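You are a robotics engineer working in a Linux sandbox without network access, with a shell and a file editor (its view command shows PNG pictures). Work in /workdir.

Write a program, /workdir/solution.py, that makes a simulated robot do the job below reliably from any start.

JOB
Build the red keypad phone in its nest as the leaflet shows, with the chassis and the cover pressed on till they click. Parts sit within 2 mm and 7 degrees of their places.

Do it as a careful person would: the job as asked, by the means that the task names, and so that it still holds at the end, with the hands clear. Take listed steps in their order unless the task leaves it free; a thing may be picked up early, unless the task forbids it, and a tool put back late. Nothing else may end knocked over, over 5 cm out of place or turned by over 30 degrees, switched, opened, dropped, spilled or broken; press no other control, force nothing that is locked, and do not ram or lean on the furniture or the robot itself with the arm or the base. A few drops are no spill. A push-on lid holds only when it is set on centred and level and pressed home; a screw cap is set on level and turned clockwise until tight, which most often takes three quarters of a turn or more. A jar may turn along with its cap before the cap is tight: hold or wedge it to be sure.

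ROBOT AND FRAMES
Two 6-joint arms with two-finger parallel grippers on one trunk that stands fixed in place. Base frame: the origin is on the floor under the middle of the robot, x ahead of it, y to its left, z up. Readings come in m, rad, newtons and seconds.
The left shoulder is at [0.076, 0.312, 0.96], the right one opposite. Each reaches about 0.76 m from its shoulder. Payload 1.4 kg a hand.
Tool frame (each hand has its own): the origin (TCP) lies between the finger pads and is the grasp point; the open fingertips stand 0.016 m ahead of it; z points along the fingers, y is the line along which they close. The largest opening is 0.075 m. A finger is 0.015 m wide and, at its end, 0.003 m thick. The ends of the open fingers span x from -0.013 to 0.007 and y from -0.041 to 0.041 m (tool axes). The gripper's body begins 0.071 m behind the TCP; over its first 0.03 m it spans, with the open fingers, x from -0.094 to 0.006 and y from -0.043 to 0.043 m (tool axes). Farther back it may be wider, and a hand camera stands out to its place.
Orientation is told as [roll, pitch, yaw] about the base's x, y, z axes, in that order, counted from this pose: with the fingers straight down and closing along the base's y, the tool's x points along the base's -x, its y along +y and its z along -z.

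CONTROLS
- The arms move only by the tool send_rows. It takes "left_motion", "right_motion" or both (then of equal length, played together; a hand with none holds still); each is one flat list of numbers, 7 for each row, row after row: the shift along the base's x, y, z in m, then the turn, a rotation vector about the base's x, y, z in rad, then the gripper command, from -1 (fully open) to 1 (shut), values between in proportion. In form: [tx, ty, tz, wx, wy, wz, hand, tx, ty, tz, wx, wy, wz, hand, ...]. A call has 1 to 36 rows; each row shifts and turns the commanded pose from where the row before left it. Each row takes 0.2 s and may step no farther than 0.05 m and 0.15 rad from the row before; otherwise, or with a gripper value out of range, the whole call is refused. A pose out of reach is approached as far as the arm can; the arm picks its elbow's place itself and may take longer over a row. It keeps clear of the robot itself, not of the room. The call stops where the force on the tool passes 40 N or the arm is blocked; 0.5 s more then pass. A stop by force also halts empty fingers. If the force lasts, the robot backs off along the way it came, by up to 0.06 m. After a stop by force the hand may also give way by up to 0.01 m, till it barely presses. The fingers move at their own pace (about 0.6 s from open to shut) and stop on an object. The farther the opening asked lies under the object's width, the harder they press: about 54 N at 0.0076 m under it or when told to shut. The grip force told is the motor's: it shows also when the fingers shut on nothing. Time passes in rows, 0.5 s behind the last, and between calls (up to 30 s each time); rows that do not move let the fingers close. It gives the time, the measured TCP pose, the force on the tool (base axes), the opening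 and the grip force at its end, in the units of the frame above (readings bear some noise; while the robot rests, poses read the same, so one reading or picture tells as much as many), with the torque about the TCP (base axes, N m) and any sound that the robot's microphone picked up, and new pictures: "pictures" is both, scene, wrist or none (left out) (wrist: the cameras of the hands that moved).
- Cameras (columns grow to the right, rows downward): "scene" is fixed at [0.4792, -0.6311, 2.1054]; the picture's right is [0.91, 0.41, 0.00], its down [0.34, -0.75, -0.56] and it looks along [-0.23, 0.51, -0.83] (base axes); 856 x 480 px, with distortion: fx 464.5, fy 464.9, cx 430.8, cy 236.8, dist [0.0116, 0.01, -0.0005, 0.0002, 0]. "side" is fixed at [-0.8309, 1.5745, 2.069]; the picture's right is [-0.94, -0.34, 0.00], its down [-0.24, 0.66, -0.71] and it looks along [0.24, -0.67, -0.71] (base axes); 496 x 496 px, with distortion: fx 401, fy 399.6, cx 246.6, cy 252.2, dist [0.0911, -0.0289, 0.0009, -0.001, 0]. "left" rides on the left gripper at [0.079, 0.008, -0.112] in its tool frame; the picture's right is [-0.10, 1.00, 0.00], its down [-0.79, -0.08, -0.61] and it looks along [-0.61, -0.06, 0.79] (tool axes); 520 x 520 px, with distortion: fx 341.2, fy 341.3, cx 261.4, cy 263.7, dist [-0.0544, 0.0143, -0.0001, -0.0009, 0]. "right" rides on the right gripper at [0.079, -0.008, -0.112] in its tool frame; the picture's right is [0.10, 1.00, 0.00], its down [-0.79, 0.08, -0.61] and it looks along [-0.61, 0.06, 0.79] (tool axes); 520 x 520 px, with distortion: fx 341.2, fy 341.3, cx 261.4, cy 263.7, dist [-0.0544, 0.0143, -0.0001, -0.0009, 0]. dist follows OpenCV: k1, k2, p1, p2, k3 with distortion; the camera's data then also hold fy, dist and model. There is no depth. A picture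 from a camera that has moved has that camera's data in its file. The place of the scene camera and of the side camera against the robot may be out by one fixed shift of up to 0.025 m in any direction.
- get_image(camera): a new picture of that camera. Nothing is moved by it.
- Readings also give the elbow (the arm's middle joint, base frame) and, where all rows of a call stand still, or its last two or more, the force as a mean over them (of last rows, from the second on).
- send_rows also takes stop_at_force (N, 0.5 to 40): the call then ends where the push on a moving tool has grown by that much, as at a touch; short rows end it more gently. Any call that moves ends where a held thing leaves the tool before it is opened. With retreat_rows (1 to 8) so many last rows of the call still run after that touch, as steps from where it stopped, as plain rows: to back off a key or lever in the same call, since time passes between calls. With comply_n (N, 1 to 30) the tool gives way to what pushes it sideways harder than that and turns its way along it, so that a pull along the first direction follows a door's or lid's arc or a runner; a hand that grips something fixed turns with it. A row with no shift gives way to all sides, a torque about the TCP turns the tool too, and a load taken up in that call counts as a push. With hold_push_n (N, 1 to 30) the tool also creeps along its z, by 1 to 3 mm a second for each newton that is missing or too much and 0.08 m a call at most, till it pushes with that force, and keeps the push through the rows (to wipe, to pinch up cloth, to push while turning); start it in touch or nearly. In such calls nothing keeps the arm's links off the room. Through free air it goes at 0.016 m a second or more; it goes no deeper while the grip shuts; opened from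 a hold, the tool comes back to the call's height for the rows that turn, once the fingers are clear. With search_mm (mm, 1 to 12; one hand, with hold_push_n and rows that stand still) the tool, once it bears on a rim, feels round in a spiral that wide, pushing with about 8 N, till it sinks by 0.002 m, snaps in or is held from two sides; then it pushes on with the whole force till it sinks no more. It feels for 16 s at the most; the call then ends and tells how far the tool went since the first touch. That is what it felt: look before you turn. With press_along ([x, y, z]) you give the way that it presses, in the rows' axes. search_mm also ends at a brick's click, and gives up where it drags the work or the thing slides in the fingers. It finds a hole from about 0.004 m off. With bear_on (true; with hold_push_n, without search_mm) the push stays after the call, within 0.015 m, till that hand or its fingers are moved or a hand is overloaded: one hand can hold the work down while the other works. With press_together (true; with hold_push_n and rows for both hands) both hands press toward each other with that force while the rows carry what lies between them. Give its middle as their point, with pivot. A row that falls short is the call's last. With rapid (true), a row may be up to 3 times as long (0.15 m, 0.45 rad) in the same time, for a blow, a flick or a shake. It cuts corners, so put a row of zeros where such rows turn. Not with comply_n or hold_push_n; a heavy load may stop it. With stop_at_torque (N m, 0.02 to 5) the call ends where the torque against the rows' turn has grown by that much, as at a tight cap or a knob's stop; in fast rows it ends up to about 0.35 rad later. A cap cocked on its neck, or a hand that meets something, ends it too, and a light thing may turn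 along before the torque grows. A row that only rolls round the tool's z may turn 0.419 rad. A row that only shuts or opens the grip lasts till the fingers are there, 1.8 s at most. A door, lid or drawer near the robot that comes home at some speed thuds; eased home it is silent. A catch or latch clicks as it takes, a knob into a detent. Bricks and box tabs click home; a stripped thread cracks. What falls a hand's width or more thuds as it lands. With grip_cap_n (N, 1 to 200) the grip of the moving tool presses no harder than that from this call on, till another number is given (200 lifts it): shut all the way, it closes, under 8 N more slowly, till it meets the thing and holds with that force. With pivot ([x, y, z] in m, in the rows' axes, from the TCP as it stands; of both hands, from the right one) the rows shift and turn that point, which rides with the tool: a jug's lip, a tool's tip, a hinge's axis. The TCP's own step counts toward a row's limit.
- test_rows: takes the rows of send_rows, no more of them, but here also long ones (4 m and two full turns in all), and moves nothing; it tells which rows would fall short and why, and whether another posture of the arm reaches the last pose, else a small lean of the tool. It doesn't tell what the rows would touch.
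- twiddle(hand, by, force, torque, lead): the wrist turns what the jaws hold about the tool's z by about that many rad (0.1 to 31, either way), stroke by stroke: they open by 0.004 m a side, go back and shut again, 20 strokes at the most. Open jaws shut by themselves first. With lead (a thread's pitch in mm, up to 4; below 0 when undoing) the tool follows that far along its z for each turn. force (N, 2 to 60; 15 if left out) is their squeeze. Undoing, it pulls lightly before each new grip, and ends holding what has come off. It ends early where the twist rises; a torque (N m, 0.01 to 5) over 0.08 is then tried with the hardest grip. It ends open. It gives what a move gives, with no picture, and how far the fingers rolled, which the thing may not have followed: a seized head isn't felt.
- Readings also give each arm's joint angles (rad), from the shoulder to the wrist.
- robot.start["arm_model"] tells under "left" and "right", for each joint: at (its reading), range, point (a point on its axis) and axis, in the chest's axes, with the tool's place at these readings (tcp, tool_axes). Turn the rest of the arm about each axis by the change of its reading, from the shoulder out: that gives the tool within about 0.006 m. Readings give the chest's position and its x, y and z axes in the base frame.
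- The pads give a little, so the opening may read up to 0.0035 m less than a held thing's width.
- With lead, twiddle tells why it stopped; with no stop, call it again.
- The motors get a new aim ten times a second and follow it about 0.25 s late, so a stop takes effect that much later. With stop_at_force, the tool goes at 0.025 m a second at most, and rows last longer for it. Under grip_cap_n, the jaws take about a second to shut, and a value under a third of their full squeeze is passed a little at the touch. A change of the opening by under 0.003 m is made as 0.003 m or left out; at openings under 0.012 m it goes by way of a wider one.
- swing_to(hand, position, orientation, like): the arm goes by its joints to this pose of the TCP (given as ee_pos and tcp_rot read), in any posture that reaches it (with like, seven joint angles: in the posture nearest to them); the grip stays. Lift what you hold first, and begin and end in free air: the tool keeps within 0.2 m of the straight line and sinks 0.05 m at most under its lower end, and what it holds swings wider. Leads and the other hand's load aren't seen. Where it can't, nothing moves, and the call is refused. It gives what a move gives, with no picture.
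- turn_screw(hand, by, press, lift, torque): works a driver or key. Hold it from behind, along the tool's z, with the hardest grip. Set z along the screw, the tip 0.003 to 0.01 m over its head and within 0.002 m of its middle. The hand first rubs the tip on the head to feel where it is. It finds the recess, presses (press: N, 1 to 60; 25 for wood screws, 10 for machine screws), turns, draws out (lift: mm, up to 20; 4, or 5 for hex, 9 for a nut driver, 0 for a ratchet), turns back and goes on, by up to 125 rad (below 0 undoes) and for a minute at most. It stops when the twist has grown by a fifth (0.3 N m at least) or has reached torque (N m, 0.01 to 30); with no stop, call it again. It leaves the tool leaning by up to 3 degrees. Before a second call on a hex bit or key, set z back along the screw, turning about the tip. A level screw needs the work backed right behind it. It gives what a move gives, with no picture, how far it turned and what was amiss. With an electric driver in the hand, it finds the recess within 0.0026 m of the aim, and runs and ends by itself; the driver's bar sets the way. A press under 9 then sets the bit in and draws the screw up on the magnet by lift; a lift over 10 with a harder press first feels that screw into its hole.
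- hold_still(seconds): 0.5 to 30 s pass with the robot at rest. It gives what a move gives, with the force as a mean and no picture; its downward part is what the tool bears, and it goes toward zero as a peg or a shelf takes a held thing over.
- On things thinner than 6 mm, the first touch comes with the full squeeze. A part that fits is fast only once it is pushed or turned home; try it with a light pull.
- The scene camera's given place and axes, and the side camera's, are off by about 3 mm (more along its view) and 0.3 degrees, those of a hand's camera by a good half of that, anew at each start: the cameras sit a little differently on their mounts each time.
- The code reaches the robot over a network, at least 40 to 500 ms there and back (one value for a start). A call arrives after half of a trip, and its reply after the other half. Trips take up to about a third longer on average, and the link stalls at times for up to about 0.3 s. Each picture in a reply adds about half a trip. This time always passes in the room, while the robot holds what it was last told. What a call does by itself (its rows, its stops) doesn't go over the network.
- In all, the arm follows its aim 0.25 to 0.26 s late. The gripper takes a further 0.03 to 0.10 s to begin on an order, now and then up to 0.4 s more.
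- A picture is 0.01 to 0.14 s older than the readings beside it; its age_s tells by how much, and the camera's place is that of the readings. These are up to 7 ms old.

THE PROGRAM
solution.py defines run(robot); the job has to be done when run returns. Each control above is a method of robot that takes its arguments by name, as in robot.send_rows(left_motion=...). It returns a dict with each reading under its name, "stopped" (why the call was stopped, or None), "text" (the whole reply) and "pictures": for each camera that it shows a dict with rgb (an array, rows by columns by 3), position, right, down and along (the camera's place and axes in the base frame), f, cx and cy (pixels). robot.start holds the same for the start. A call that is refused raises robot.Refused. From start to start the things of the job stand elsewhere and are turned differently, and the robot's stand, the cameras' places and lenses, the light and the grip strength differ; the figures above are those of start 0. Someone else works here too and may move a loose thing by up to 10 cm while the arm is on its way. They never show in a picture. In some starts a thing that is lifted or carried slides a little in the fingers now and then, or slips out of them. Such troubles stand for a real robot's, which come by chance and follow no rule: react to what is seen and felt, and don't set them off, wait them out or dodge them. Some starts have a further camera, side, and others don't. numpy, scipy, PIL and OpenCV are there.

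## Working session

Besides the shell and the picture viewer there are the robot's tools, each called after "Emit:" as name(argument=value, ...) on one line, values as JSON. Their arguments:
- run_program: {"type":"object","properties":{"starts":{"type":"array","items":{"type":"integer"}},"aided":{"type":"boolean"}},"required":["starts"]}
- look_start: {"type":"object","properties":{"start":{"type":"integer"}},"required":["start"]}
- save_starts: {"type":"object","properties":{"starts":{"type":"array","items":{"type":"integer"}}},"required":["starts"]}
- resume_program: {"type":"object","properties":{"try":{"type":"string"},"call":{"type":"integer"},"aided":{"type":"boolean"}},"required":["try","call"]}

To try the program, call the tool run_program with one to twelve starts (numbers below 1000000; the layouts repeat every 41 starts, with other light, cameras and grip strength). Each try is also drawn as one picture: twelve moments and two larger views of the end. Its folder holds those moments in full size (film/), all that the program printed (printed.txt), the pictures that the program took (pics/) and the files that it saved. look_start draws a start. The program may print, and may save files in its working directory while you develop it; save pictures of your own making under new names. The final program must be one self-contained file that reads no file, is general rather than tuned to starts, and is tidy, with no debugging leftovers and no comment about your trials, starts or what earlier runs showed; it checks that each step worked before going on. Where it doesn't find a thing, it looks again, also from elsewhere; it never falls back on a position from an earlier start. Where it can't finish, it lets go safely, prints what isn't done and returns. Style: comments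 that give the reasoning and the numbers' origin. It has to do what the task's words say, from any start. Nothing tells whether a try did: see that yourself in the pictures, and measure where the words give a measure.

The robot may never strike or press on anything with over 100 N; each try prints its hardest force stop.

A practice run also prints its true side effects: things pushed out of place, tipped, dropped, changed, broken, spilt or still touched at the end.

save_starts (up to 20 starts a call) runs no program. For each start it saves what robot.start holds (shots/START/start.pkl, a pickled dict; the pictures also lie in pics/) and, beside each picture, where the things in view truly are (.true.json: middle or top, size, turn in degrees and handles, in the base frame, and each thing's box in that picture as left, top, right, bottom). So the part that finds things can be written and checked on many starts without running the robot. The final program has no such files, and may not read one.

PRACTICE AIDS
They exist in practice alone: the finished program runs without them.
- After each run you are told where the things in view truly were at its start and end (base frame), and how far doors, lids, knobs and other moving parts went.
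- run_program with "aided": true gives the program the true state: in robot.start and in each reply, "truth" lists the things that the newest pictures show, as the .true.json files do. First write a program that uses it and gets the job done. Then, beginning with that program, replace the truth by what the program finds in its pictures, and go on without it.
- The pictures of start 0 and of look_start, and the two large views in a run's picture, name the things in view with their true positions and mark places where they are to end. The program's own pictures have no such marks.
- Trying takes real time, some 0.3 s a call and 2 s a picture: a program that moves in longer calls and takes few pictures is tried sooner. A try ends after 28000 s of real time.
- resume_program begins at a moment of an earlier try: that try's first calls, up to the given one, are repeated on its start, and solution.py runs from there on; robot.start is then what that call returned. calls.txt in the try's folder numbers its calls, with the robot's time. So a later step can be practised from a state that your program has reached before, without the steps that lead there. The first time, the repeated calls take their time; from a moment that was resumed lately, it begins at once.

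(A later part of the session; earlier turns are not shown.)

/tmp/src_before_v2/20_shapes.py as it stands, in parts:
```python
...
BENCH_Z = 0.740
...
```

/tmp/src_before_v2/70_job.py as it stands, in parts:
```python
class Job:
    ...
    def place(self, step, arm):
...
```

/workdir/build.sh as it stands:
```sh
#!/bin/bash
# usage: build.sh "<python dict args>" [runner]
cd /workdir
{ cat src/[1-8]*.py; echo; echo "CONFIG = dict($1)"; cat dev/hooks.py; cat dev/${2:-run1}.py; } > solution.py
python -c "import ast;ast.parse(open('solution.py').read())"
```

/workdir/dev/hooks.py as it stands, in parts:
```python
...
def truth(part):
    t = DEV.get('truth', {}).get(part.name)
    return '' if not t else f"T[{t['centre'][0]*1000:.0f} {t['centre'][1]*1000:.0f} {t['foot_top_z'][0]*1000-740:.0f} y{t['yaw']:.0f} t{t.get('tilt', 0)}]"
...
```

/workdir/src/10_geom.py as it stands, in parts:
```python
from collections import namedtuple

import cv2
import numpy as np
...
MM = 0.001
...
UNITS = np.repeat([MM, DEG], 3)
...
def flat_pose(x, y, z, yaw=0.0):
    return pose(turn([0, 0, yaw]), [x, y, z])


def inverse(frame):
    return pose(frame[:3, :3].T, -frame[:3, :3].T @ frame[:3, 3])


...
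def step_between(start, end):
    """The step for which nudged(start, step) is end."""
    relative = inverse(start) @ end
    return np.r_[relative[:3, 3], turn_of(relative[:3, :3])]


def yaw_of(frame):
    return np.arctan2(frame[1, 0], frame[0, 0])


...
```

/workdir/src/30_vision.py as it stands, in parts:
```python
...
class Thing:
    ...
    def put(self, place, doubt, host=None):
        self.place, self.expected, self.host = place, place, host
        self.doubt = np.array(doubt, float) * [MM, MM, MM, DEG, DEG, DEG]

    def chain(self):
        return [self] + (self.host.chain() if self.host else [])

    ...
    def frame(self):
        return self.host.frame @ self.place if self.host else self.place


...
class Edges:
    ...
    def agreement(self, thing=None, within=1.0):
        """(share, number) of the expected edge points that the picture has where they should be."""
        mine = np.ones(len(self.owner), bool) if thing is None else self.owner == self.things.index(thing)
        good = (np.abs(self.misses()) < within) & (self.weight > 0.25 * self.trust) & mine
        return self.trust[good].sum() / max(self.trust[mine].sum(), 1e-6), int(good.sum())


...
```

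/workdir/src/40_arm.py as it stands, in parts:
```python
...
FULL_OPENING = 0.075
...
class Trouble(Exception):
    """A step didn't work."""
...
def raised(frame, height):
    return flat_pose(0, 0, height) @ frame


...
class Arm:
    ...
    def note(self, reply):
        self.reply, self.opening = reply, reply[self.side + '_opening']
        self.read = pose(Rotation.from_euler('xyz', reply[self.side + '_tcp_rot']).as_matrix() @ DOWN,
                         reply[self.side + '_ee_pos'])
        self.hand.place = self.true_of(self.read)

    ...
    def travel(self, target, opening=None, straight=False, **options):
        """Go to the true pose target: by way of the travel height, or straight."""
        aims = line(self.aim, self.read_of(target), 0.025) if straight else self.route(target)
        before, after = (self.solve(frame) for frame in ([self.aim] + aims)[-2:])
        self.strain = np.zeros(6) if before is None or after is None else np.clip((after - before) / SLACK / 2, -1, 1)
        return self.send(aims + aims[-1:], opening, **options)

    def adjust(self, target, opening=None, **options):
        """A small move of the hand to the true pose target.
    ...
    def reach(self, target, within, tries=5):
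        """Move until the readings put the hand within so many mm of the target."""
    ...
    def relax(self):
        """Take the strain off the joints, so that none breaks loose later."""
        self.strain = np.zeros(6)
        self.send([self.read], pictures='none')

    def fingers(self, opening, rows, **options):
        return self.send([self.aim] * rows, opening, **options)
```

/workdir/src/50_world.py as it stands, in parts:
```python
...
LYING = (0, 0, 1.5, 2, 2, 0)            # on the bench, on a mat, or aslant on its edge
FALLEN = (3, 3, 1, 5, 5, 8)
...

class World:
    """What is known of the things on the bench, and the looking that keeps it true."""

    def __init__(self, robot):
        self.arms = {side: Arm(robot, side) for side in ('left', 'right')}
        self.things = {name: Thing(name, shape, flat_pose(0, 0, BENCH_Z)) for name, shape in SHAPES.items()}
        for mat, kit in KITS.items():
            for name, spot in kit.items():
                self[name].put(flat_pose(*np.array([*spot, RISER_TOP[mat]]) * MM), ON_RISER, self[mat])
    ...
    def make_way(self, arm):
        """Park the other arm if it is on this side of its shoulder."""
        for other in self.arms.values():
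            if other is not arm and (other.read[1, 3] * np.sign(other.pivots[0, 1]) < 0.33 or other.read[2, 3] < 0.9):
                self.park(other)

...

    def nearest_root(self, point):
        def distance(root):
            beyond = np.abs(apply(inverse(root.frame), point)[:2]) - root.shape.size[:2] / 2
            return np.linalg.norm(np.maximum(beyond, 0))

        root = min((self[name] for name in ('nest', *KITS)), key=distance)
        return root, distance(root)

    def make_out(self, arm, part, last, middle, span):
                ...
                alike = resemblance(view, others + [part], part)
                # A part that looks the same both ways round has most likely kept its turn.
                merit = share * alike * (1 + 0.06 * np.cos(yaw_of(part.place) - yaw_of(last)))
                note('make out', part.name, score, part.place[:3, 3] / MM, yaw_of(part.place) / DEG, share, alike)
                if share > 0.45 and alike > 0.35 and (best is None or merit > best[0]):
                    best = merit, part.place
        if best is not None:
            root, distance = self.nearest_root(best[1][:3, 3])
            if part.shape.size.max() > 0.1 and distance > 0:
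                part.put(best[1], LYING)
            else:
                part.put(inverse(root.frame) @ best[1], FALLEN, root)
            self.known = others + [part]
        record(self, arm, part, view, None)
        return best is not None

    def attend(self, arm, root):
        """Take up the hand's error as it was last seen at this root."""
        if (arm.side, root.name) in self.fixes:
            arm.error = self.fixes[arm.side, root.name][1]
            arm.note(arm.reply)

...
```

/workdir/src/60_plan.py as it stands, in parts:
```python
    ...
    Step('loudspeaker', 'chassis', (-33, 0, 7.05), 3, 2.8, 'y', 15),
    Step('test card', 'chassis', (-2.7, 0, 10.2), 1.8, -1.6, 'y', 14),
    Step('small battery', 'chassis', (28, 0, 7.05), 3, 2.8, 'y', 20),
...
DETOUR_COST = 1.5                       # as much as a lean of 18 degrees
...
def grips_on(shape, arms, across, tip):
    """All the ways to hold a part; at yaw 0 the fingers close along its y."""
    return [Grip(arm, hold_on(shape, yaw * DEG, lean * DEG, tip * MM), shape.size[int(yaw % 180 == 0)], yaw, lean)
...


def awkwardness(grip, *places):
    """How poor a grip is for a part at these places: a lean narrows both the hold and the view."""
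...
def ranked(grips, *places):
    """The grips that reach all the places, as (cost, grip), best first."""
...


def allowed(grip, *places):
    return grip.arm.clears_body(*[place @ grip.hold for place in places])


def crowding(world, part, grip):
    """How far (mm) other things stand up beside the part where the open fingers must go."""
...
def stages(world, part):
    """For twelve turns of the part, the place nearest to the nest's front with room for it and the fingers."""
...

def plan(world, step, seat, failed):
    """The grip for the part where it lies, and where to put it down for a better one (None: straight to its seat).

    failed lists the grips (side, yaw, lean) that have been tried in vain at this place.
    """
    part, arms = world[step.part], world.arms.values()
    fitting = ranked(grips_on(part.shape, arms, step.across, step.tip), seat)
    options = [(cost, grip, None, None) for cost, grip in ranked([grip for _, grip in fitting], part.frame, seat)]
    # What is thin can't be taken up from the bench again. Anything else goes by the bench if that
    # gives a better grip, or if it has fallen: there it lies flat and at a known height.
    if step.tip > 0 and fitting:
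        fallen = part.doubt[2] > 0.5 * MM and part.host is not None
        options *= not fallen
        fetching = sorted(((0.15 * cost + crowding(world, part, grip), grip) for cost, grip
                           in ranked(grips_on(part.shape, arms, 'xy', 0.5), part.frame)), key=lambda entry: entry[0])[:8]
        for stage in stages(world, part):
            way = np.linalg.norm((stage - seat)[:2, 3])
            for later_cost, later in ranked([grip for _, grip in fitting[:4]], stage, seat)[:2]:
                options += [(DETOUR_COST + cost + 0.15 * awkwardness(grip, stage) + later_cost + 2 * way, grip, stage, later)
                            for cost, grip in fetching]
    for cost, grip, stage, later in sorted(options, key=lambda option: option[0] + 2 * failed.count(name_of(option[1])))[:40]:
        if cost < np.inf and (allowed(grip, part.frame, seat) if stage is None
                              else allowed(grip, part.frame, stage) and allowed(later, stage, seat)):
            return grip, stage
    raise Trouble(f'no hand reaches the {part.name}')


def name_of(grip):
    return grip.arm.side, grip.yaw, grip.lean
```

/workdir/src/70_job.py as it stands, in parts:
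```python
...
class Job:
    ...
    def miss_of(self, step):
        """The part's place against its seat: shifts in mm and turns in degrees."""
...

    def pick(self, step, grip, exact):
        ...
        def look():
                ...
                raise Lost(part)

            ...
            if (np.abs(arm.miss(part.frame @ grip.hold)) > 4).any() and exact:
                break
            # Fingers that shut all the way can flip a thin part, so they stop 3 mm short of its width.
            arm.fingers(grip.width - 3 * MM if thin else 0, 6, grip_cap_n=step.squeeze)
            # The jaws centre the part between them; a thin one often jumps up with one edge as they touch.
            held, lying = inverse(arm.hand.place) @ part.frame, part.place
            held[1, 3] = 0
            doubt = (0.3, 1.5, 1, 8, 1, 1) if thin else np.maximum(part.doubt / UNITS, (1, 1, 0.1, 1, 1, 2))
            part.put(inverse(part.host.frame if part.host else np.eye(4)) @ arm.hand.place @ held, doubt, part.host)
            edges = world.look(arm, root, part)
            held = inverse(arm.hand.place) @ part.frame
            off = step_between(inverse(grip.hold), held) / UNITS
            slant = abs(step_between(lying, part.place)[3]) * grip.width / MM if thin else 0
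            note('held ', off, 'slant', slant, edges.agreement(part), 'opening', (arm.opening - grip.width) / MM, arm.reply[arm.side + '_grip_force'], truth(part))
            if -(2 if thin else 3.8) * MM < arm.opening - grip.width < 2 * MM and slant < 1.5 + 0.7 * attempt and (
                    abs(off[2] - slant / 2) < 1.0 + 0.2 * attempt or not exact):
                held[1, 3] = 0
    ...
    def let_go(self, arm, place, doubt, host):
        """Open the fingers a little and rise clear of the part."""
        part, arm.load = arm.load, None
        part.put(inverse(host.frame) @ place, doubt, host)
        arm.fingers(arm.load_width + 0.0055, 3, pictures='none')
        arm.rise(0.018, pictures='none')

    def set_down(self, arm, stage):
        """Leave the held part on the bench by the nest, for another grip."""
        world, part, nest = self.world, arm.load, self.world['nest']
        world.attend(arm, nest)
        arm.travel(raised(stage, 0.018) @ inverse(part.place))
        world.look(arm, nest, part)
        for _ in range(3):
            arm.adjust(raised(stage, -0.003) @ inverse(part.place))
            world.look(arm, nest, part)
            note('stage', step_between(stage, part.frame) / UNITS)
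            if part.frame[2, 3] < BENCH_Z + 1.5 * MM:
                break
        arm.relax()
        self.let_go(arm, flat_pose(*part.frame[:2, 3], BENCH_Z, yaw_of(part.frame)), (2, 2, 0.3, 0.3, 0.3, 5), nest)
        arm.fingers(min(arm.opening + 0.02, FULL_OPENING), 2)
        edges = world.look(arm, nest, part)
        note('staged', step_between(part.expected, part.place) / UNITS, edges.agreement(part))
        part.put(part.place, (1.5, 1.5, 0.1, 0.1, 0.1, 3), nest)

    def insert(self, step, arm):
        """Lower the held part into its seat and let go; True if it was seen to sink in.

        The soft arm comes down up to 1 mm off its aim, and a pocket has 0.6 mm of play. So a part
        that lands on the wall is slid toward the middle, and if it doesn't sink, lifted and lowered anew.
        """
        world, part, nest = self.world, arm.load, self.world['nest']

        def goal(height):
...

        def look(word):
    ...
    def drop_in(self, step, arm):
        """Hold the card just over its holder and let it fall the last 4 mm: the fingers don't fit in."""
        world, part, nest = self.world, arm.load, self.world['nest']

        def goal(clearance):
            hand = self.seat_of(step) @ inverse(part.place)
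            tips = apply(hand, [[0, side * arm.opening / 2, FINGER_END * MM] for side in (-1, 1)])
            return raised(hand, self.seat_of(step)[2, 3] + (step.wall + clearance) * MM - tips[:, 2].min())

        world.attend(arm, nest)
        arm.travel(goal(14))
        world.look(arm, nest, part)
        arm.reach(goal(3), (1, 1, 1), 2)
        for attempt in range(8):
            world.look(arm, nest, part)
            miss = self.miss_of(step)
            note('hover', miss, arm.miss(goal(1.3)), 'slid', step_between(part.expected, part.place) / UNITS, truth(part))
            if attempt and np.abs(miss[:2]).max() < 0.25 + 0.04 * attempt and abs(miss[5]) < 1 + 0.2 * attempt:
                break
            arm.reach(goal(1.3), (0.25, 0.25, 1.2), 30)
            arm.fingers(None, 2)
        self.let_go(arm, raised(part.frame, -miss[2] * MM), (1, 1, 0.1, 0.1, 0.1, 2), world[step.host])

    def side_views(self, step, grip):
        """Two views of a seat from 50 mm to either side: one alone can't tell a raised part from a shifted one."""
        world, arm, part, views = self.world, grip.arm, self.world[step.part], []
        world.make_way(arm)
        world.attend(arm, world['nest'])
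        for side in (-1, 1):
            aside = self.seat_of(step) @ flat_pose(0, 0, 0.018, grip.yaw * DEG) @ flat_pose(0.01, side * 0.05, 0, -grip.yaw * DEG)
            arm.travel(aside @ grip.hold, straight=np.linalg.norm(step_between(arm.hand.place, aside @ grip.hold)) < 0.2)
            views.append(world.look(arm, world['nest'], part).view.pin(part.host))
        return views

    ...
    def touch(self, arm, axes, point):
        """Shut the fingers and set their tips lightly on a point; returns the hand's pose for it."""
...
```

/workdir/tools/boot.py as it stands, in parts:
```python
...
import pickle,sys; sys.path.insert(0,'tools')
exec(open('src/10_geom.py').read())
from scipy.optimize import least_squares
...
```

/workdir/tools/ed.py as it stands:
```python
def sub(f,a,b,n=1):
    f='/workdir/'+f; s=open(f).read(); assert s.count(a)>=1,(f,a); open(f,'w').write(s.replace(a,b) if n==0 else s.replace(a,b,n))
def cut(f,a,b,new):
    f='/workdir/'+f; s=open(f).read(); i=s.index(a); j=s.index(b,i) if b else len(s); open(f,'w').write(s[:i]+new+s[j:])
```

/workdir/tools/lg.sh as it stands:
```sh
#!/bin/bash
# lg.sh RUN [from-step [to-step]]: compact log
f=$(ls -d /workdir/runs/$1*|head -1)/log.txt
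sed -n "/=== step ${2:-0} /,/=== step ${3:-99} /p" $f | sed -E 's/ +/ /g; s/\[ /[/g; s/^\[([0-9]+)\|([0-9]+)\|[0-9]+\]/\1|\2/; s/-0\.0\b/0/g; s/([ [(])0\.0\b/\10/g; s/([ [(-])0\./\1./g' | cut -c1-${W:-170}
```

```bash
cd /workdir && ls dev; cat dev/exp9.py; for r in 028_start4 028_start45 028_start5 028_start7 029_start3 029_start45 029_start5 031_start45 031_start5; do echo "== $r"; sed -E 's/ +/ /g; s/\[ /[/g' runs/$r/log.txt | grep -v -e 'pick ' -e hover | cut -c1-150 | head -24; done
```

```text
exp1.py
exp10.py
exp11.py
exp2.py
exp3.py
exp4.py
exp5.py
exp6.py
exp7.py
exp8.py
exp9.py
hooks.py
photo.py
photo2.py
run1.py
def run(robot):
    job, index = begin(robot); W = job.world
    for side, yaw in (('right', 90), ('left', -90)):
        a = W.arms[side]; h = pose(tool_axes(yaw * DEG, 5 * DEG), [0.384, 0.012, 0.80])
        a.travel(h, 0.025, pictures='none'); a.reach(h, (1, 1, 1), 3)
        for name, gain, wig in (('g.15', 0.15, 0), ('g.4', 0.4, 0), ('g.8', 0.8, 0), ('peck', 0.25, 1), ('wiggle', 0.25, 2)):
            E = []
            for k in range(40):
                off = (h - a.read)[:3, 3] * gain
                if np.abs(off).max() < 0.1 * MM: off[2] += 0.1 * MM
                aim = flat_pose(*off) @ a.aim
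                aims = [aim]
                if wig == 1: aims = [flat_pose(0.004, 0.004, 0.005) @ aim, aim]
                if wig == 2: aims = [flat_pose(*np.array([0.004, 0.004, 0.004]) * s) @ aim for s in (1, -0.7, 0.4, 0)]
                a.send(aims, pictures='none'); E.append((a.read - h)[:3, 3] / MM)
            E = np.array(E)[4:]
            p0 = a.read[:3, 3]; a.fingers(0.031, 3, pictures='none'); d = (a.read[:3, 3] - p0) / MM; a.fingers(0.025, 3, pictures='none')
            print(side, name, 'mean', E.mean(0), 'sd %.2f %.2f %.2f' % tuple(E.std(0)), 'step %.2f %.2f %.2f' % tuple(np.diff(E, axis=0).std(0)), 'hit %d %d of %d' % ((np.abs(E[:, :2]).max(1) < 0.3).sum(), (np.abs(E[:, :2]).max(1) < 0.45).sum(), len(E)), 'open', d, flush=True)
        W.park(a)
== 028_start4
[14|8|27] RES x lean 0 tip -1.0 side -0.9 under 1.00 open -0.8 F 2.7 T[447 -282 10 y-88 t12] T[447 -281 10 y-88 t12] open -0.8
[37|13|50] RES x lean 0 tip -3.4 side 0.3 under 1.50 open -1.7 F 0.0 T[446 -279 10 y-88 t64] T[446 -278 10 y-87 t71] open -1.9
[39|14|52] gone T[446 -275 10 y-87 t54]
== 028_start45
[13|6|26] reply: stopped in row 3 (right hand): the held thing left the tool; the commanded pose is now the measured one
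[14|7|29] RES y lean 0 tip -0.4 side 1.0 under 1.00 open -1.0 F 56.1 T[447 -281 10 y-87 t2] T[448 -281 10 y-87 t2] open -1.0
[27|11|42] RES y lean 0 tip -2.5 side 0.1 under 2.50 open -0.8 F 15.9 T[447 -281 10 y-86 t6] T[447 -281 10 y-86 t6] open -0.8
[48|16|70] RES y lean 0 tip -3.2 side -0.3 under 1.50 open -0.3 F 9.9 T[446 -282 10 y-85 t2] T[446 -282 10 y-85 t2] open -0.3
[59|19|83] RES y lean 0 tip -4.2 side -0.5 under 1.50 open -0.4 F 7.0 T[446 -282 10 y-85 t5] T[446 -282 10 y-85 t5] open -0.4
[72|23|97] RES y lean 0 tip -1.5 side -0.4 under 1.00 open -0.4 F 6.5 T[447 -282 10 y-85 t2] T[447 -282 10 y-85 t2] open -0.4
[88|29|120] RES x lean 0 tip -3.3 side 1.0 under 2.50 open -0.9 F 9.8 T[447 -282 10 y-86 t8] T[447 -282 10 y-86 t8] open -0.9
[98|32|132] RES x lean 0 tip -1.5 side 0.1 under 2.50 open -1.2 F 14.2 T[447 -281 10 y-86 t5] T[447 -281 10 y-86 t5] open -1.2
[106|35|140] reply: stopped in row 4 (right hand): the held thing left the tool; the commanded pose is now the measured one
[107|36|142] RES x lean 0 tip -2.8 side -0.0 under 1.50 open -1.5 F 59.1 T[447 -281 10 y-86 t0] T[447 -281 10 y-86 t0] open -1.5
[118|39|155] RES x lean 0 tip -2.0 side 1.0 under 1.00 open -1.5 F 0.4 T[447 -280 10 y-87 t27] T[447 -280 10 y-86 t27] open -1.5
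[129|42|168] RES x lean 0 tip -2.4 side -0.2 under 2.50 open -1.2 F 16.4 T[447 -280 10 y-87 t6] T[447 -280 10 y-87 t6] open -1.2
== 028_start5
[19|8|42] RES y lean 0 tip -0.4 side -0.7 under 1.50 open -0.6 F 7.2 T[483 -274 10 y-90 t7] T[483 -274 10 y-90 t7] open -0.6
[41|12|70] reply: stopped in row 4 (right hand): the held thing left the tool; the commanded pose is now the measured one
[42|13|73] RES y lean 0 tip -4.0 side -0.1 under 1.00 open -1.3 F 55.9 T[483 -274 10 y-89 t8] T[483 -274 10 y-89 t8] open -1.3
[49|16|84] RES y lean 0 tip -3.8 side -0.1 under 2.50 open -0.9 F 9.6 T[482 -274 10 y-89 t11] T[482 -274 10 y-89 t11] open -0.9
[69|20|109] reply: stopped in row 4 (right hand): the held thing left the tool; the commanded pose is now the measured one
[70|21|112] RES y lean 0 tip -0.3 side 0.1 under 1.00 open -1.3 F 56.9 T[482 -274 10 y-89 t4] T[482 -274 10 y-89 t4] open -1.3
[77|24|124] RES y lean 0 tip -1.5 side 0.1 under 1.00 open -0.2 F 5.3 T[483 -274 10 y-89 t3] T[483 -274 10 y-89 t3] open -0.2
[89|29|150] RES x lean 0 tip -1.0 side 0.2 under 1.50 open -0.8 F 5.3 T[483 -274 10 y-88 t7] T[483 -274 10 y-88 t7] open -0.8
[96|32|162] RES x lean 0 tip -4.7 side 0.1 under 1.50 open -0.8 F 6.2 T[483 -274 10 y-88 t6] T[483 -274 10 y-88 t6] open -0.8
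[109|36|181] RES x lean 0 tip -0.3 side 0.1 under 1.00 open -0.4 F 0.7 T[482 -273 9 y-88 t12] T[482 -271 10 y-88 t0] open -1.1
[120|39|199] RES x lean 0 tip -1.9 side -0.3 under 1.50 open -0.8 F 7.4 T[482 -272 10 y-89 t3] T[482 -272 10 y-89 t3] open -0.8
[128|42|212] RES x lean 0 tip -4.2 side -0.0 under 2.50 open -0.8 F 10.2 T[482 -272 11 y-88 t9] T[482 -272 11 y-88 t9] open -0.8
== 028_start7
== 029_start3
[9|7|23] RES A lean 0 tip -3.1 side 1.0 open -0.3 F 12.7 T[441 -296 10 y-104 t4] [0.0 -1.3 0.7 -2.5 1.2 0.0] (0.96 93)
[23|11|36] RES B lean 0 tip -2.0 side -0.5 open -0.3 F 7.2 T[441 -296 10 y-104 t0] [0.1 0.1 0.0 0.8 0.8 -0.1] (0.96 93)
[29|14|44] RES C lean 0 tip -1.8 side -0.1 open -0.9 F 15.7 T[441 -296 10 y-104 t2] [0.0 -0.2 0.5 -1.0 0.9 0.1] (0.96 93)
[44|19|58] RES A lean 0 tip -1.1 side 0.3 open -0.9 F 13.9 T[440 -296 10 y-104 t5] [-0.0 -0.6 1.1 -3.2 1.1 -0.0] (0.96 93)
[50|22|65] RES B lean 0 tip -1.0 side -0.0 open -0.3 F 8.2 T[440 -296 10 y-104 t4] [0.0 -0.3 0.8 -2.4 1.1 -0.1] (0.96 93)
[67|27|81] RES C lean 0 tip -1.9 side 0.9 open -0.9 F 15.7 T[439 -296 10 y-104 t3] [0.1 -1.3 0.1 5.1 1.1 -0.0] (0.97 97)
[74|30|89] RES A lean 0 tip -1.1 side 0.3 open -0.9 F 11.7 T[438 -296 11 y-105 t9] [-0.1 -0.8 2.2 8.1 1.6 -0.1] (0.99 96)
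[81|33|98] RES B lean 0 tip -2.3 side -0.3 open -1.0 F 4.7 T[437 -297 8 y-105 t16] [0.1 -0.1 -0.5 13.9 0.7 0.0] (0.91 80)
[96|38|111] RES C lean 0 tip -0.2 side -0.3 open -0.9 F 15.2 T[438 -297 11 y-105 t6] [-0.1 -0.1 1.6 5.5 1.2 0.0] (0.97 100)
[109|42|123] RES A lean 0 tip -2.9 side 0.6 open -0.3 F 9.5 T[437 -297 10 y-104 t1] [0.1 -0.9 0.4 1.8 1.2 0.2] (0.98 97)
[120|46|135] RES B lean 0 tip -1.6 side -0.6 open -0.3 F 6.7 T[437 -296 11 y-102 t6] [-0.3 0.4 3.0 6.7 1.8 0.5] (0.99 97)
[127|49|143] RES C lean 0 tip -0.9 side -0.3 open -0.7 F 14.5 T[437 -296 10 y-103 t0] [0.1 -0.0 0.1 1.3 1.2 0.1] (0.97 95)
[133|52|150] RES A lean 0 tip -1.9 side -0.0 open -0.9 F 14.1 T[437 -296 11 y-103 t8] [-0.2 -0.4 2.4 7.0 0.8 -0.2] (1.00 97)
[139|55|158] RES B lean 0 tip 8.5 side 10.4 open -23.8 F 6.4 T[425 -292 3 y-103 t84] [0.1 -0.6 -0.3 3.2 0.1 0.1] (0.13 14)
[141|56|161] gone T[429 -293 3 y-104 t26]
== 029_start45
[15|8|28] RES A lean 0 tip -1.5 side 0.9 open -1.0 F 13.9 T[447 -281 10 y-88 t8] [0.1 0.8 1.2 7.5 -0.5 -0.4] (0.99 97)
[24|11|38] RES B lean 0 tip -3.1 side -1.7 open -0.4 F 8.6 T[446 -281 10 y-88 t3] [0.0 -1.9 0.5 2.6 -0.3 -0.2] (1.00 97)
[43|16|56] RES C lean 0 tip -0.8 side 1.0 open -0.8 F 15.5 T[447 -281 10 y-87 t2] [0.1 0.9 0.7 1.4 -0.4 -0.2] (0.99 95)
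[50|19|64] RES A lean 0 tip -0.3 side 0.3 open -0.8 F 12.0 T[447 -281 10 y-87 t2] [-0.0 0.1 0.2 2.6 -0.4 -0.3] (0.98 99)
[56|22|72] RES B lean 0 tip -0.7 side -0.0 open -0.4 F 7.5 T[447 -281 10 y-87 t2] [0.0 -0.2 0.4 -2.4 -0.5 -0.1] (0.97 98)
[62|25|79] RES C lean 0 tip -0.7 side -0.1 open -0.8 F 14.1 T[446 -281 10 y-87 t0] [-0.0 -0.3 0.2 -1.0 -0.4 -0.0] (0.98 96)
[68|28|86] RES A lean 0 tip -0.7 side -0.1 open -0.4 F 6.8 T[446 -281 10 y-87 t3] [0.0 -0.3 0.7 -3.2 -0.6 -0.2] (0.99 99)
[77|32|96] RES B lean 0 tip -1.9 side 0.0 open -0.4 F 6.4 T[446 -281 10 y-87 t2] [-0.0 -0.2 0.3 -2.4 -0.4 -0.1] (0.99 99)
[86|36|106] RES C lean 0 tip -1.0 side 0.4 open -0.8 F 15.6 T[447 -281 10 y-87 t1] [-0.0 0.2 0.2 0.7 -0.5 -0.3] (0.99 97)
[100|40|119] RES A lean 0 tip -3.0 side -0.0 open -0.4 F 12.3 T[446 -281 10 y-87 t1] [-0.0 -0.2 0.0 -0.9 -0.4 -0.2] (1.00 98)
[106|43|127] RES B lean 0 tip -0.7 side 0.9 open -0.4 F 7.8 T[447 -280 10 y-87 t1] [-0.0 0.6 0.2 -1.4 -0.5 -0.2] (0.97 97)
[112|46|134] RES C lean 0 tip -2.3 side -0.2 open -0.4 F 13.7 T[447 -281 10 y-86 t4] [0.1 -0.4 0.6 -4.4 -0.2 0.1] (1.00 98)
[118|49|141] RES A lean 0 tip -0.8 side 0.9 open -0.8 F 14.1 T[448 -281 10 y-87 t3] [0.3 0.6 1.3 1.3 1.1 -0.4] (0.99 94)
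[130|53|154] RES B lean 0 tip -2.1 side -0.3 open -0.4 F 7.3 T[448 -281 10 y-87 t4] [0.1 -0.5 0.8 -4.1 -0.1 -0.0] (0.98 97)
[136|56|161] RES C lean 0 tip -0.7 side -0.2 open -0.8 F 15.3 T[448 -281 10 y-87 t2] [-0.0 -0.4 0.1 -2.1 -0.3 -0.1] (1.00 97)
[142|59|168] RES A lean 0 tip -1.2 side 0.2 open -0.8 F 14.0 T[448 -281 10 y-87 t1] [-0.0 -0.1 0.2 -1.3 -0.3 -0.2] (0.97 94)
[148|62|176] RES B lean 0 tip -0.6 side 1.1 open -0.8 F 7.3 T[449 -281 10 y-86 t8] [0.1 0.9 1.0 6.8 -0.4 -0.2] (0.97 91)
[154|65|184] RES C lean 0 tip -1.9 side 0.8 open -1.7 F 12.5 T[449 -282 10 y-86 t18] [0.2 0.5 1.4 -0.4 0.0 0.0] (0.55 51)
== 029_start5
[11|7|32] RES A lean 0 tip -2.3 side 0.3 open -0.6 F 7.8 T[484 -274 10 y-90 t2] [-0.0 0.3 0.4 2.4 -0.9 -0.2] (0.98 97)
[17|10|42] RES B lean 0 tip -2.2 side -0.2 open -0.6 F 7.2 T[484 -274 10 y-90 t2] [0.0 -0.4 0.8 -3.6 -0.9 -0.1] (0.99 98)
[25|13|54] RES C lean 0 tip -1.1 side 0.4 open -0.6 F 16.5 T[484 -274 10 y-90 t2] [-0.0 0.3 0.4 2.7 -0.7 -0.3] (0.99 100)
[31|16|64] RES A lean 0 tip -2.0 side -0.0 open -0.6 F 12.7 T[484 -274 10 y-90 t2] [-0.0 -0.2 0.4 -1.4 -0.9 -0.2] (0.99 98)
[37|19|74] RES B lean 0 tip -2.0 side 0.2 open -0.6 F 7.6 T[484 -274 10 y-90 t0] [-0.1 0.0 0.2 0.2 -0.8 -0.3] (0.99 98)
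[44|22|85] RES C lean 0 tip -0.8 side 0.2 open -0.6 F 16.7 T[484 -274 10 y-90 t1] [-0.0 0.1 0.4 1.8 -0.7 -0.3] (0.99 98)
[50|25|94] RES A lean 0 tip -1.0 side -0.1 open -0.6 F 12.5 T[483 -274 10 y-89 t3] [0.0 -0.3 0.8 -3.6 -0.8 -0.1] (0.99 98)
[69|29|120] reply: stopped in row 3 (right hand): the held thing left the tool; the commanded pose is now the measured one
[69|30|120] RES B lean 0 tip 1.4 side -0.3 open -24.9 F 40.0 T[485 -275 10 y-90 t0] [0.2 1.7 0.8 -1.7 0.1 -0.4] (0.95 76)
[88|35|144] RES C lean 0 tip -2.0 side 0.2 open -0.9 F 14.8 T[485 -275 10 y-90 t4] [-0.0 0.1 0.6 -4.0 -0.9 -0.1] (0.99 97)
[97|38|158] RES A lean 0 tip -0.5 side -0.1 open -0.6 F 7.5 T[485 -275 10 y-90 t3] [0.0 -0.3 0.8 -3.0 -0.9 -0.1] (0.99 98)
[109|42|174] RES B lean 0 tip -2.3 side -0.3 open -0.2 F 6.2 T[484 -275 10 y-90 t5] [0.1 -0.4 1.0 -3.8 -0.8 -0.2] (0.99 98)
[121|46|191] RES C lean 0 tip -1.9 side -0.9 open -0.6 F 15.5 T[483 -275 10 y-89 t1] [-0.0 -1.0 0.5 2.3 -0.8 -0.3] (1.00 100)
[130|49|204] RES A lean 0 tip -2.6 side 0.2 open -0.6 F 7.1 T[483 -275 10 y-89 t5] [0.0 0.1 1.0 4.1 -1.0 -0.3] (1.00 93)
[136|52|214] RES B lean 0 tip -0.8 side 0.5 open -0.6 F 6.5 T[484 -275 10 y-88 t3] [-0.0 0.4 0.7 2.2 -1.0 -0.1] (0.99 99)
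[142|55|224] RES C lean 0 tip -0.9 side 0.4 open -0.9 F 15.7 T[484 -275 10 y-88 t4] [0.0 0.3 0.9 3.6 -0.8 -0.3] (0.99 95)
[148|58|234] RES A lean 0 tip -0.6 side 0.9 open -0.9 F 14.0 T[485 -275 10 y-88 t8] [0.1 0.9 1.4 7.6 -0.7 -0.4] (0.98 96)
[155|61|250] RES B lean 0 tip 3.8 side 1.8 open -13.9 F 3.4 T[482 -278 7 y-89 t24] [-0.1 -3.1 -0.5 1.7 -0.1 -0.5] (0.53 56)
[169|66|274] RES C lean 0 tip 1.2 side -2.3 open -24.9 F 0.1 T[479 -278 10 y-86 t0] [-0.1 -0.1 -0.3 0.7 -0.1 -0.0] (0.38 33)
== 031_start45
[1|0|3] reply: right hand out of reach, approached as far as the arm can: row 11 (row 11: the arm would meet the other arm; short by 0.017 m and 0.105
[2|0|4] reply: right hand out of reach, approached as far as the arm can: row 1 (row 1: the arm would meet the other arm; short by 0.005 m and 0.017 r
[3|0|4] reply: right hand out of reach, approached as far as the arm can: row 1 (row 1: the arm would meet the other arm; short by 0.005 m and 0.017 r
[4|0|5] reply: right hand out of reach, approached as far as the arm can: row 1 (row 1: the arm would meet the other arm; short by 0.007 m and 0.017 r
[5|0|6] reply: right hand out of reach, approached as far as the arm can: row 1 (row 1: the arm would meet the other arm; short by 0.015 m and 0.0 rad
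[6|0|7] reply: right hand out of reach, approached as far as the arm can: row 1 (row 1: the arm would meet the other arm; short by 0.018 m and 0.0 rad
[7|0|8] reply: right hand out of reach, approached as far as the arm can: row 1 (row 1: the arm would meet the other arm; short by 0.016 m and 0.0 rad
[8|0|9] reply: right hand out of reach, approached as far as the arm can: row 1 (row 1: the arm would meet the other arm; short by 0.016 m and 0.0 rad
[9|0|10] reply: right hand out of reach, approached as far as the arm can: row 1 (row 1: the arm would meet the other arm; short by 0.017 m and 0.0 ra
[10|0|10] reply: right hand out of reach, approached as far as the arm can: row 1 (row 1: the arm would meet the other arm; short by 0.016 m and 0.0 r
[11|0|11] reply: right hand out of reach, approached as far as the arm can: row 1 (row 1: the arm would meet the other arm; short by 0.018 m and 0.0 r
[12|0|12] reply: right hand out of reach, approached as far as the arm can: row 1 (row 1: the arm would meet the other arm; short by 0.016 m and 0.0 r
[13|0|13] reply: right hand out of reach, approached as far as the arm can: row 1 (row 1: the arm would meet the other arm; short by 0.016 m and 0.0 r
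[14|0|14] reply: right hand out of reach, approached as far as the arm can: row 1 (row 1: the arm would meet the other arm; short by 0.017 m and 0.0 r
[15|0|14] reply: right hand out of reach, approached as far as the arm can: row 1 (row 1: the arm would meet the other arm; short by 0.017 m and 0.0 r
[16|0|15] reply: right hand out of reach, approached as far as the arm can: row 1 (row 1: the arm would meet the other arm; short by 0.017 m and 0.0 r
[17|0|16] reply: right hand out of reach, approached as far as the arm can: row 1 (row 1: the arm would meet the other arm; short by 0.016 m and 0.0 r
[18|0|17] reply: right hand out of reach, approached as far as the arm can: row 1 (row 1: the arm would meet the other arm; short by 0.016 m and 0.0 r
[19|0|18] reply: right hand out of reach, approached as far as the arm can: row 1 (row 1: the arm would meet the other arm; short by 0.015 m and 0.0 r
[20|0|19] reply: right hand out of reach, approached as far as the arm can: row 1 (row 1: the arm would meet the other arm; short by 0.015 m and 0.0 r
[21|0|20] reply: right hand out of reach, approached as far as the arm can: row 1 (row 1: the arm would meet the other arm; short by 0.017 m and 0.0 r
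[22|0|20] reply: right hand out of reach, approached as far as the arm can: row 1 (row 1: the arm would meet the other arm; short by 0.016 m and 0.0 r
[23|0|21] reply: right hand out of reach, approached as far as the arm can: row 1 (row 1: the arm would meet the other arm; short by 0.017 m and 0.0 r
[24|0|22] reply: right hand out of reach, approached as far as the arm can: row 1 (row 1: the arm would meet the other arm; short by 0.016 m and 0.0 r
== 031_start5
[1|0|4] reply: right hand out of reach, approached as far as the arm can: row 17 (row 17: the arm would meet the other arm; short by 0.037 m and 0.087
[2|0|5] reply: right hand out of reach, approached as far as the arm can: row 1 (row 1: the arm would meet the other arm; short by 0.006 m and 0.017 r
[3|0|6] reply: right hand out of reach, approached as far as the arm can: row 1 (row 1: the arm would meet the other arm; short by 0.007 m and 0.017 r
[4|0|8] reply: right hand out of reach, approached as far as the arm can: row 1 (row 1: the arm would meet the other arm; short by 0.007 m and 0.017 r
[5|0|9] reply: right hand out of reach, approached as far as the arm can: row 1 (row 1: the arm would meet the other arm; short by 0.006 m and 0.0 rad
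[6|0|10] reply: right hand out of reach, approached as far as the arm can: row 1 (row 1: the arm would meet the other arm; short by 0.006 m and 0.0 ra
[7|0|11] reply: right hand out of reach, approached as far as the arm can: row 1 (row 1: the arm would meet the other arm; short by 0.005 m and 0.0 ra
[8|0|12] reply: right hand out of reach, approached as far as the arm can: row 1 (row 1: the arm would meet the other arm; short by 0.006 m and 0.0 ra
[9|0|14] reply: right hand out of reach, approached as far as the arm can: row 1 (row 1: the arm would meet the other arm; short by 0.006 m and 0.0 ra
[10|0|15] reply: right hand out of reach, approached as far as the arm can: row 1 (row 1: the arm would meet the other arm; short by 0.006 m and 0.0 r
[11|0|16] reply: right hand out of reach, approached as far as the arm can: row 1 (row 1: the arm would meet the other arm; short by 0.006 m and 0.0 r
[12|0|17] reply: right hand out of reach, approached as far as the arm can: row 1 (row 1: the arm would meet the other arm; short by 0.006 m and 0.0 r
[13|0|18] reply: right hand out of reach, approached as far as the arm can: row 1 (row 1: the arm would meet the other arm; short by 0.005 m and 0.0 r
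[14|0|19] reply: right hand out of reach, approached as far as the arm can: row 1 (row 1: the arm would meet the other arm; short by 0.006 m and 0.0 r
[15|0|20] reply: right hand out of reach, approached as far as the arm can: row 1 (row 1: the arm would meet the other arm; short by 0.006 m and 0.0 r
[16|0|22] reply: right hand out of reach, approached as far as the arm can: row 1 (row 1: the arm would meet the other arm; short by 0.006 m and 0.0 r
[17|0|23] reply: right hand out of reach, approached as far as the arm can: row 1 (row 1: the arm would meet the other arm; short by 0.006 m and 0.0 r
[18|0|24] reply: right hand out of reach, approached as far as the arm can: row 1 (row 1: the arm would meet the other arm; short by 0.006 m and 0.0 r
[19|0|25] reply: right hand out of reach, approached as far as the arm can: row 1 (row 1: the arm would meet the other arm; short by 0.006 m and 0.0 r
[20|0|26] reply: right hand out of reach, approached as far as the arm can: row 1 (row 1: the arm would meet the other arm; short by 0.006 m and 0.0 r
[21|0|27] reply: right hand out of reach, approached as far as the arm can: row 1 (row 1: the arm would meet the other arm; short by 0.006 m and 0.0 r
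[22|0|29] reply: right hand out of reach, approached as far as the arm can: row 1 (row 1: the arm would meet the other arm; short by 0.006 m and 0.0 r
[23|0|30] reply: right hand out of reach, approached as far as the arm can: row 1 (row 1: the arm would meet the other arm; short by 0.006 m and 0.0 r
[24|0|31] reply: right hand out of reach, approached as far as the arm can: row 1 (row 1: the arm would meet the other arm; short by 0.006 m and 0.0 rsed: can't read runs/028_start7/log.txt: No such file or directory
```

```bash
cd /workdir && cat > /tmp/e.py <<'E'
from ed import *
sub('src/30_vision.py','''    def chain(self):''','''    def lay(self, frame, doubt, host=None):
        """The same for a place in the base frame."""
        self.put(inverse(host.frame) @ frame if host else frame, doubt, host)

    def chain(self):''')
sub('src/70_job.py','''part.put(inverse(part.host.frame if part.host else np.eye(4)) @ arm.hand.place @ held, doubt, part.host)''','''part.lay(arm.hand.place @ held, doubt, part.host)''')
sub('src/70_job.py','''        part.put(inverse(host.frame) @ place, doubt, host)''','''        part.lay(place, doubt, host)''')
sub('src/50_world.py','''part.put(inverse(root.frame) @ best[1], FALLEN, root)''','''part.lay(best[1], FALLEN, root)''')
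sub('src/50_world.py','''            if part.shape.size.max() > 0.1 and distance > 0:
                part.put(best[1], LYING)''','''            if is_large(part) and distance > 0:
                self.set_apart(part, best[1])''')
sub('src/50_world.py','''    def nearest_root(self, point):''','''    def set_apart(self, part, frame):
        """A large part on the bench is a root of its own: it shows enough edges to fix a hand by."""
        part.put(frame, LYING)
        self.fixes = {key: fix for key, fix in self.fixes.items() if part.name not in key}

    def nearest_root(self, point):''')
sub('src/50_world.py','''class World:''','''def is_large(part):
    return part.shape.size.max() > 0.1


class World:''')
cut('src/70_job.py','    def set_down(','    def insert(','''    def set_down(self, arm, stage):
        """Leave the held part on the bench by the nest, for another grip."""
        world, part, nest = self.world, arm.load, self.world['nest']
        world.attend(arm, nest)
        arm.travel(raised(stage, 0.018) @ inverse(part.place))
        # The hand may hide the nest here; it can do without, as the bench is found by touch.
        with suppress(Lost):
            world.look(arm, nest, part)
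        for depth in np.arange(3, 16, 3) * MM:
            arm.adjust(raised(stage, -depth) @ inverse(part.place), pictures='none')
            note('stage', step_between(stage, part.frame) / UNITS, truth(part))
            if part.frame[2, 3] > BENCH_Z - depth + 2.5 * MM:
                break
        arm.relax()
        self.let_go(arm, flat_pose(*part.frame[:2, 3], BENCH_Z, yaw_of(part.frame)), (2, 2, 0.3, 0.3, 0.3, 5), nest)
        arm.fingers(min(arm.opening + 0.02, FULL_OPENING), 2)
        if is_large(part):
            world.set_apart(part, part.frame)
        else:
            edges = world.look(arm, nest, part)
            note('staged', step_between(part.expected, part.place) / UNITS, edges.agreement(part), truth(part))
            part.put(part.place, (1.5, 1.5, 0.1, 0.1, 0.1, 3), nest)

''')
sub('src/10_geom.py','from collections import namedtuple\n','from collections import namedtuple\nfrom contextlib import suppress\n')
cut('src/70_job.py','        arm.reach(goal(3), (1, 1, 1), 2)','    def side_views(','''        arm.reach(goal(3), (1, 1, 1), 2)
        # The holder leaves 0.5 mm of play, and the hand comes to rest that near in one step of ten.
        for within in np.linspace(0.3, 0.8, 14):
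            world.look(arm, nest, part)
            miss = self.miss_of(step)
            note('hover', miss, arm.miss(goal(1.6)), 'slid', step_between(part.expected, part.place) / UNITS, truth(part))
            if np.abs(miss[:2]).max() < within + 0.05 and abs(miss[5]) < 3 * within and miss[2] < step.wall + 6.5:
                break
            arm.reach(goal(1.6), (within, within, 1.5), 80)
        self.let_go(arm, raised(part.frame, -miss[2] * MM), (1, 1, 0.1, 0.1, 0.1, 2), world[step.host])

''')
sub('src/60_plan.py',"(-2.7, 0, 10.2), 1.8, -1.6, 'y', 14)","(-2.7, 0, 10.55), 1.5, -1.6, 'yx', 14)")
sub('src/60_plan.py','''def allowed(grip, *places):
''','''def allowed(world, grip, *places):
    world.make_way(grip.arm)
''')
cut('src/60_plan.py','def plan(','def name_of','''def detours(world, part, fitting, seat):
    """The ways (cost, grip, stage, later grip) of bringing a part to its seat by way of the bench."""
    fetching = sorted(((0.15 * cost + crowding(world, part, grip), grip) for cost, grip
                       in ranked(grips_on(part.shape, world.arms.values(), 'xy', 0.5), part.frame)), key=lambda entry: entry[0])[:8]
    for stage in stages(world, part):
        way = np.linalg.norm((stage - seat)[:2, 3])
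        for later_cost, later in ranked(fitting[:4], stage, seat)[:2]:
            for cost, grip in fetching:
                yield DETOUR_COST + cost + 0.15 * awkwardness(grip, stage) + later_cost + 2 * way, grip, stage, later


def plan(world, step, seat, failed):
    """The grip for the part where it lies, and where to put it down for a better one (None: straight to its seat).

    failed lists the grips (side, yaw, lean) that have been tried in vain at this place.
    """
    def price(option):
        return option[0] + 2 * failed.count(name_of(option[1]))

    def options():
        part = world[step.part]
        fitting = [grip for _, grip in ranked(grips_on(part.shape, world.arms.values(), step.across, step.tip), seat)]
        direct = [(cost, grip, None, None) for cost, grip in ranked(fitting, part.frame, seat)]
        # What is thin can't be taken up from the bench again, and it tips less when held by its ends.
        if step.tip < 0:
            yield from sorted(direct, key=lambda option: price(option) + 3 * bool(option[1].yaw % 180))
            return
        # What has fallen goes by the bench in any case: there it lies flat and at a known height.
        direct *= part.doubt[2] < 0.5 * MM or part.host is None
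        yield from sorted((option for option in direct if price(option) < DETOUR_COST), key=price)
        yield from sorted(direct + list(detours(world, part, fitting, seat)), key=price)[:40]

    lying = world[step.part].frame
    for cost, grip, stage, later in options():
        if cost < np.inf and (allowed(world, grip, lying, seat) if stage is None
                              else allowed(world, grip, lying, stage) and allowed(world, later, stage, seat)):
            return grip, stage
    raise Trouble(f'no hand reaches the {step.part}')


''')
sub('src/60_plan.py',"-1.6, 'yx', 14)","-1.6, 'xy', 14)")
E
PYTHONPATH=tools python /tmp/e.py && timeout 500 python tools/d3.py 0 1 7 33 37 39
```

```text
Traceback (most recent call last):
  File "/workdir/tools/d3.py", line 23, in <module>
    g,stage=plan(W,st,goal,[]); w+=word(g); odd|=abs(g.lean)>10
            ~~~~^^^^^^^^^^^^^^
  File "/workdir/src/60_plan.py", line 132, in plan
    for cost, grip, stage, later in options():
                                    ~~~~~~~^^
  File "/workdir/src/60_plan.py", line 127, in options
    direct *= part.doubt[2] < 0.5 * MM or part.host is None
TypeError: can't multiply sequence by non-int of type 'numpy.bool'
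```

```bash
cd /workdir && cat > /tmp/e.py <<'E'
from ed import *
sub('src/60_plan.py',"        direct *= part.doubt[2] < 0.5 * MM or part.host is None\n","        if part.host and part.doubt[2] > 0.5 * MM:\n            direct = []\n")
E
PYTHONPATH=tools python /tmp/e.py && timeout 500 python tools/d3.py 0 1 7 33 37 39; ./build.sh "resume=('036_start45',14), most=400"; tools/lg.sh 036 14 | head -2
```

```text
 0 (484, 59) 30s mic:lx15 ear:lx20 mot:rx20>(0.41,0.06)ly5 lam:rx25>(0.41,0.06)ly0 cam:rx25>(0.41,0.06)lx5 aer:rx15 lou:ry0>(0.40,0.06)ly5 car:rx25 bat:ry0>(0.39,0.06)ly10 cov:ry0>(0.37,0.06)ly5
 1 (434, 109) 36s mot:rx15>(0.36,0.11)ly0 lam:rx20>(0.36,0.11)ly0 cam:rx20>(0.36,0.11)lx0 aer:rx15 lou:ry0>(0.35,0.11)ly0 car:rx30 bat:ry0>(0.34,0.11)ly0 cov:ry0>(0.31,0.11)ly0
 7 (434, 9) 24s mic:lx15 mot:rx20>(0.36,0.01)ly5 lam:rx20 cam:rx25>(0.36,0.01)lx0 car:rx15
33 (484, 9) 34s she:ly15 mic:lx25 ear:lx25 key:ly20 boa:ly15 cha:ry20 mot:rx15>(0.41,0.01)ly10 lam:rx20>(0.41,0.01)ly-5 cam:rx20>(0.41,0.01)lx5 lou:ry0>(0.40,0.01)ly10 car:rx15 bat:ry15 cov:NONE
37 (484, -91) 28s she:ly0>(0.36,-0.09)ry5 mic:ly-10>(0.41,-0.09)ry0 ear:lx20 key:ly0>(0.39,-0.09)ry0 dis:ly0>(0.39,-0.09)ry5 boa:ry35 mot:rx20>(0.41,-0.09)ry5 lam:rx20 cam:rx20 car:rx25 cov:NONE
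39 (484, 59) 25s mic:lx15 mot:rx30>(0.41,0.06)ly5 lam:rx30>(0.41,0.06)ly0 cam:rx35>(0.41,0.06)lx5 aer:rx15 lou:ry0>(0.40,0.06)ly5 car:rx25 bat:ry-10>(0.39,0.06)ly10 cov:ry30
554|172 === step 14 battery cover
555|172 reply: left hand would fall short: row 4, 5, 6 (row 4: the arm would meet the other arm; short by .01 m and .035 rad; no clear posture reaches the last pose from 
```

```bash
cd /workdir && sed -n '550,557p' runs/036_start45/calls.txt | cut -c1-150
```

```text
550 897.1 s send_rows
551 898.5 s send_rows
552 900.4 s send_rows
553 901.8 s send_rows
554 906.5 s send_rows
555 913.0 s test_rows
556 913.1 s test_rows
557 917.4 s send_rows
```

Emit:
resume_program(try="036_start45", call=554, aided=true)

```text
start 45: the program ran to its end; ended at 1217 s after 140 calls; force stops 0; side effects: none; picture: runs/037_start45/film.png
truly, at the start (base frame, m): face shell middle [0.263, 0.246, 0.755], turned -92.0 degrees; earpiece middle [0.494, 0.28, 0.752], turned -92.0 degrees; display middle [0.428, 0.283, 0.752], turned -92.0 degrees; keypad middle [0.425, 0.199, 0.752], turned -92.0 degrees; microphone middle [0.491, 0.196, 0.752], turned -92.0 degrees; main board middle [0.349, 0.243, 0.751], turned -92.0 degrees; camera middle [0.441, -0.149, 0.753], turned -88.0 degrees; torch lamp middle [0.443, -0.193, 0.753], turned -88.0 degrees; loudspeaker middle [0.378, -0.276, 0.753], turned -88.0 degrees; vibration motor middle [0.445, -0.237, 0.753], turned -88.0 degrees; small battery middle [0.373, -0.162, 0.753], turned -88.0 degrees; aerial middle [0.376, -0.224, 0.753], turned -88.0 degrees; test card middle [0.446, -0.281, 0.75], turned -88.0 degrees; chassis middle [0.239, 0.016, 0.746], turned 28.0 degrees; battery cover middle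 [0.516, 0.047, 0.744], turned -91.0 degrees; blue parts mat middle [0.324, -0.22, 0.745], turned -88.0 degrees
truly, at the end (base frame, m): face shell middle [0.291, 0.006, 0.745], turned -88.0 degrees; camera middle [0.283, 0.056, 0.754], turned -89.0 degrees; torch lamp middle [0.306, 0.056, 0.754], turned -89.0 degrees; loudspeaker middle [0.291, 0.039, 0.754], turned -89.0 degrees; vibration motor middle [0.291, 0.023, 0.754], turned -89.0 degrees; small battery middle [0.292, -0.022, 0.754], turned -89.0 degrees; aerial middle [0.293, -0.048, 0.754], turned -89.0 degrees; test card middle [0.292, 0.008, 0.754], turned -89.0 degrees; chassis middle [0.291, 0.006, 0.75], turned -89.0 degrees; battery cover middle [0.385, 0.01, 0.754], turned -91.0 degrees; blue parts mat middle [0.371, 0.242, 0.745], turned -92.0 degrees; blue parts mat middle [0.324, -0.22, 0.745], turned -88.0 degrees; keypad phone leaflet middle [0.712, 0.061, 0.873], turned -95.0 degrees; stop sleeve middle [0.339, 0.454, 0.752], turned -90.0 degrees
Traceback (most recent call last):
  File "solution.py", line 1763, in run
    job.assemble(STEPS[i])
    ~~~~~~~~~~~~^^^^^^^^^^
  File "solution.py", line 1688, in assemble
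    raise Trouble(f'the {step.part} does not go into its seat')
<run_path>.Trouble: the battery cover does not go into its seat
```

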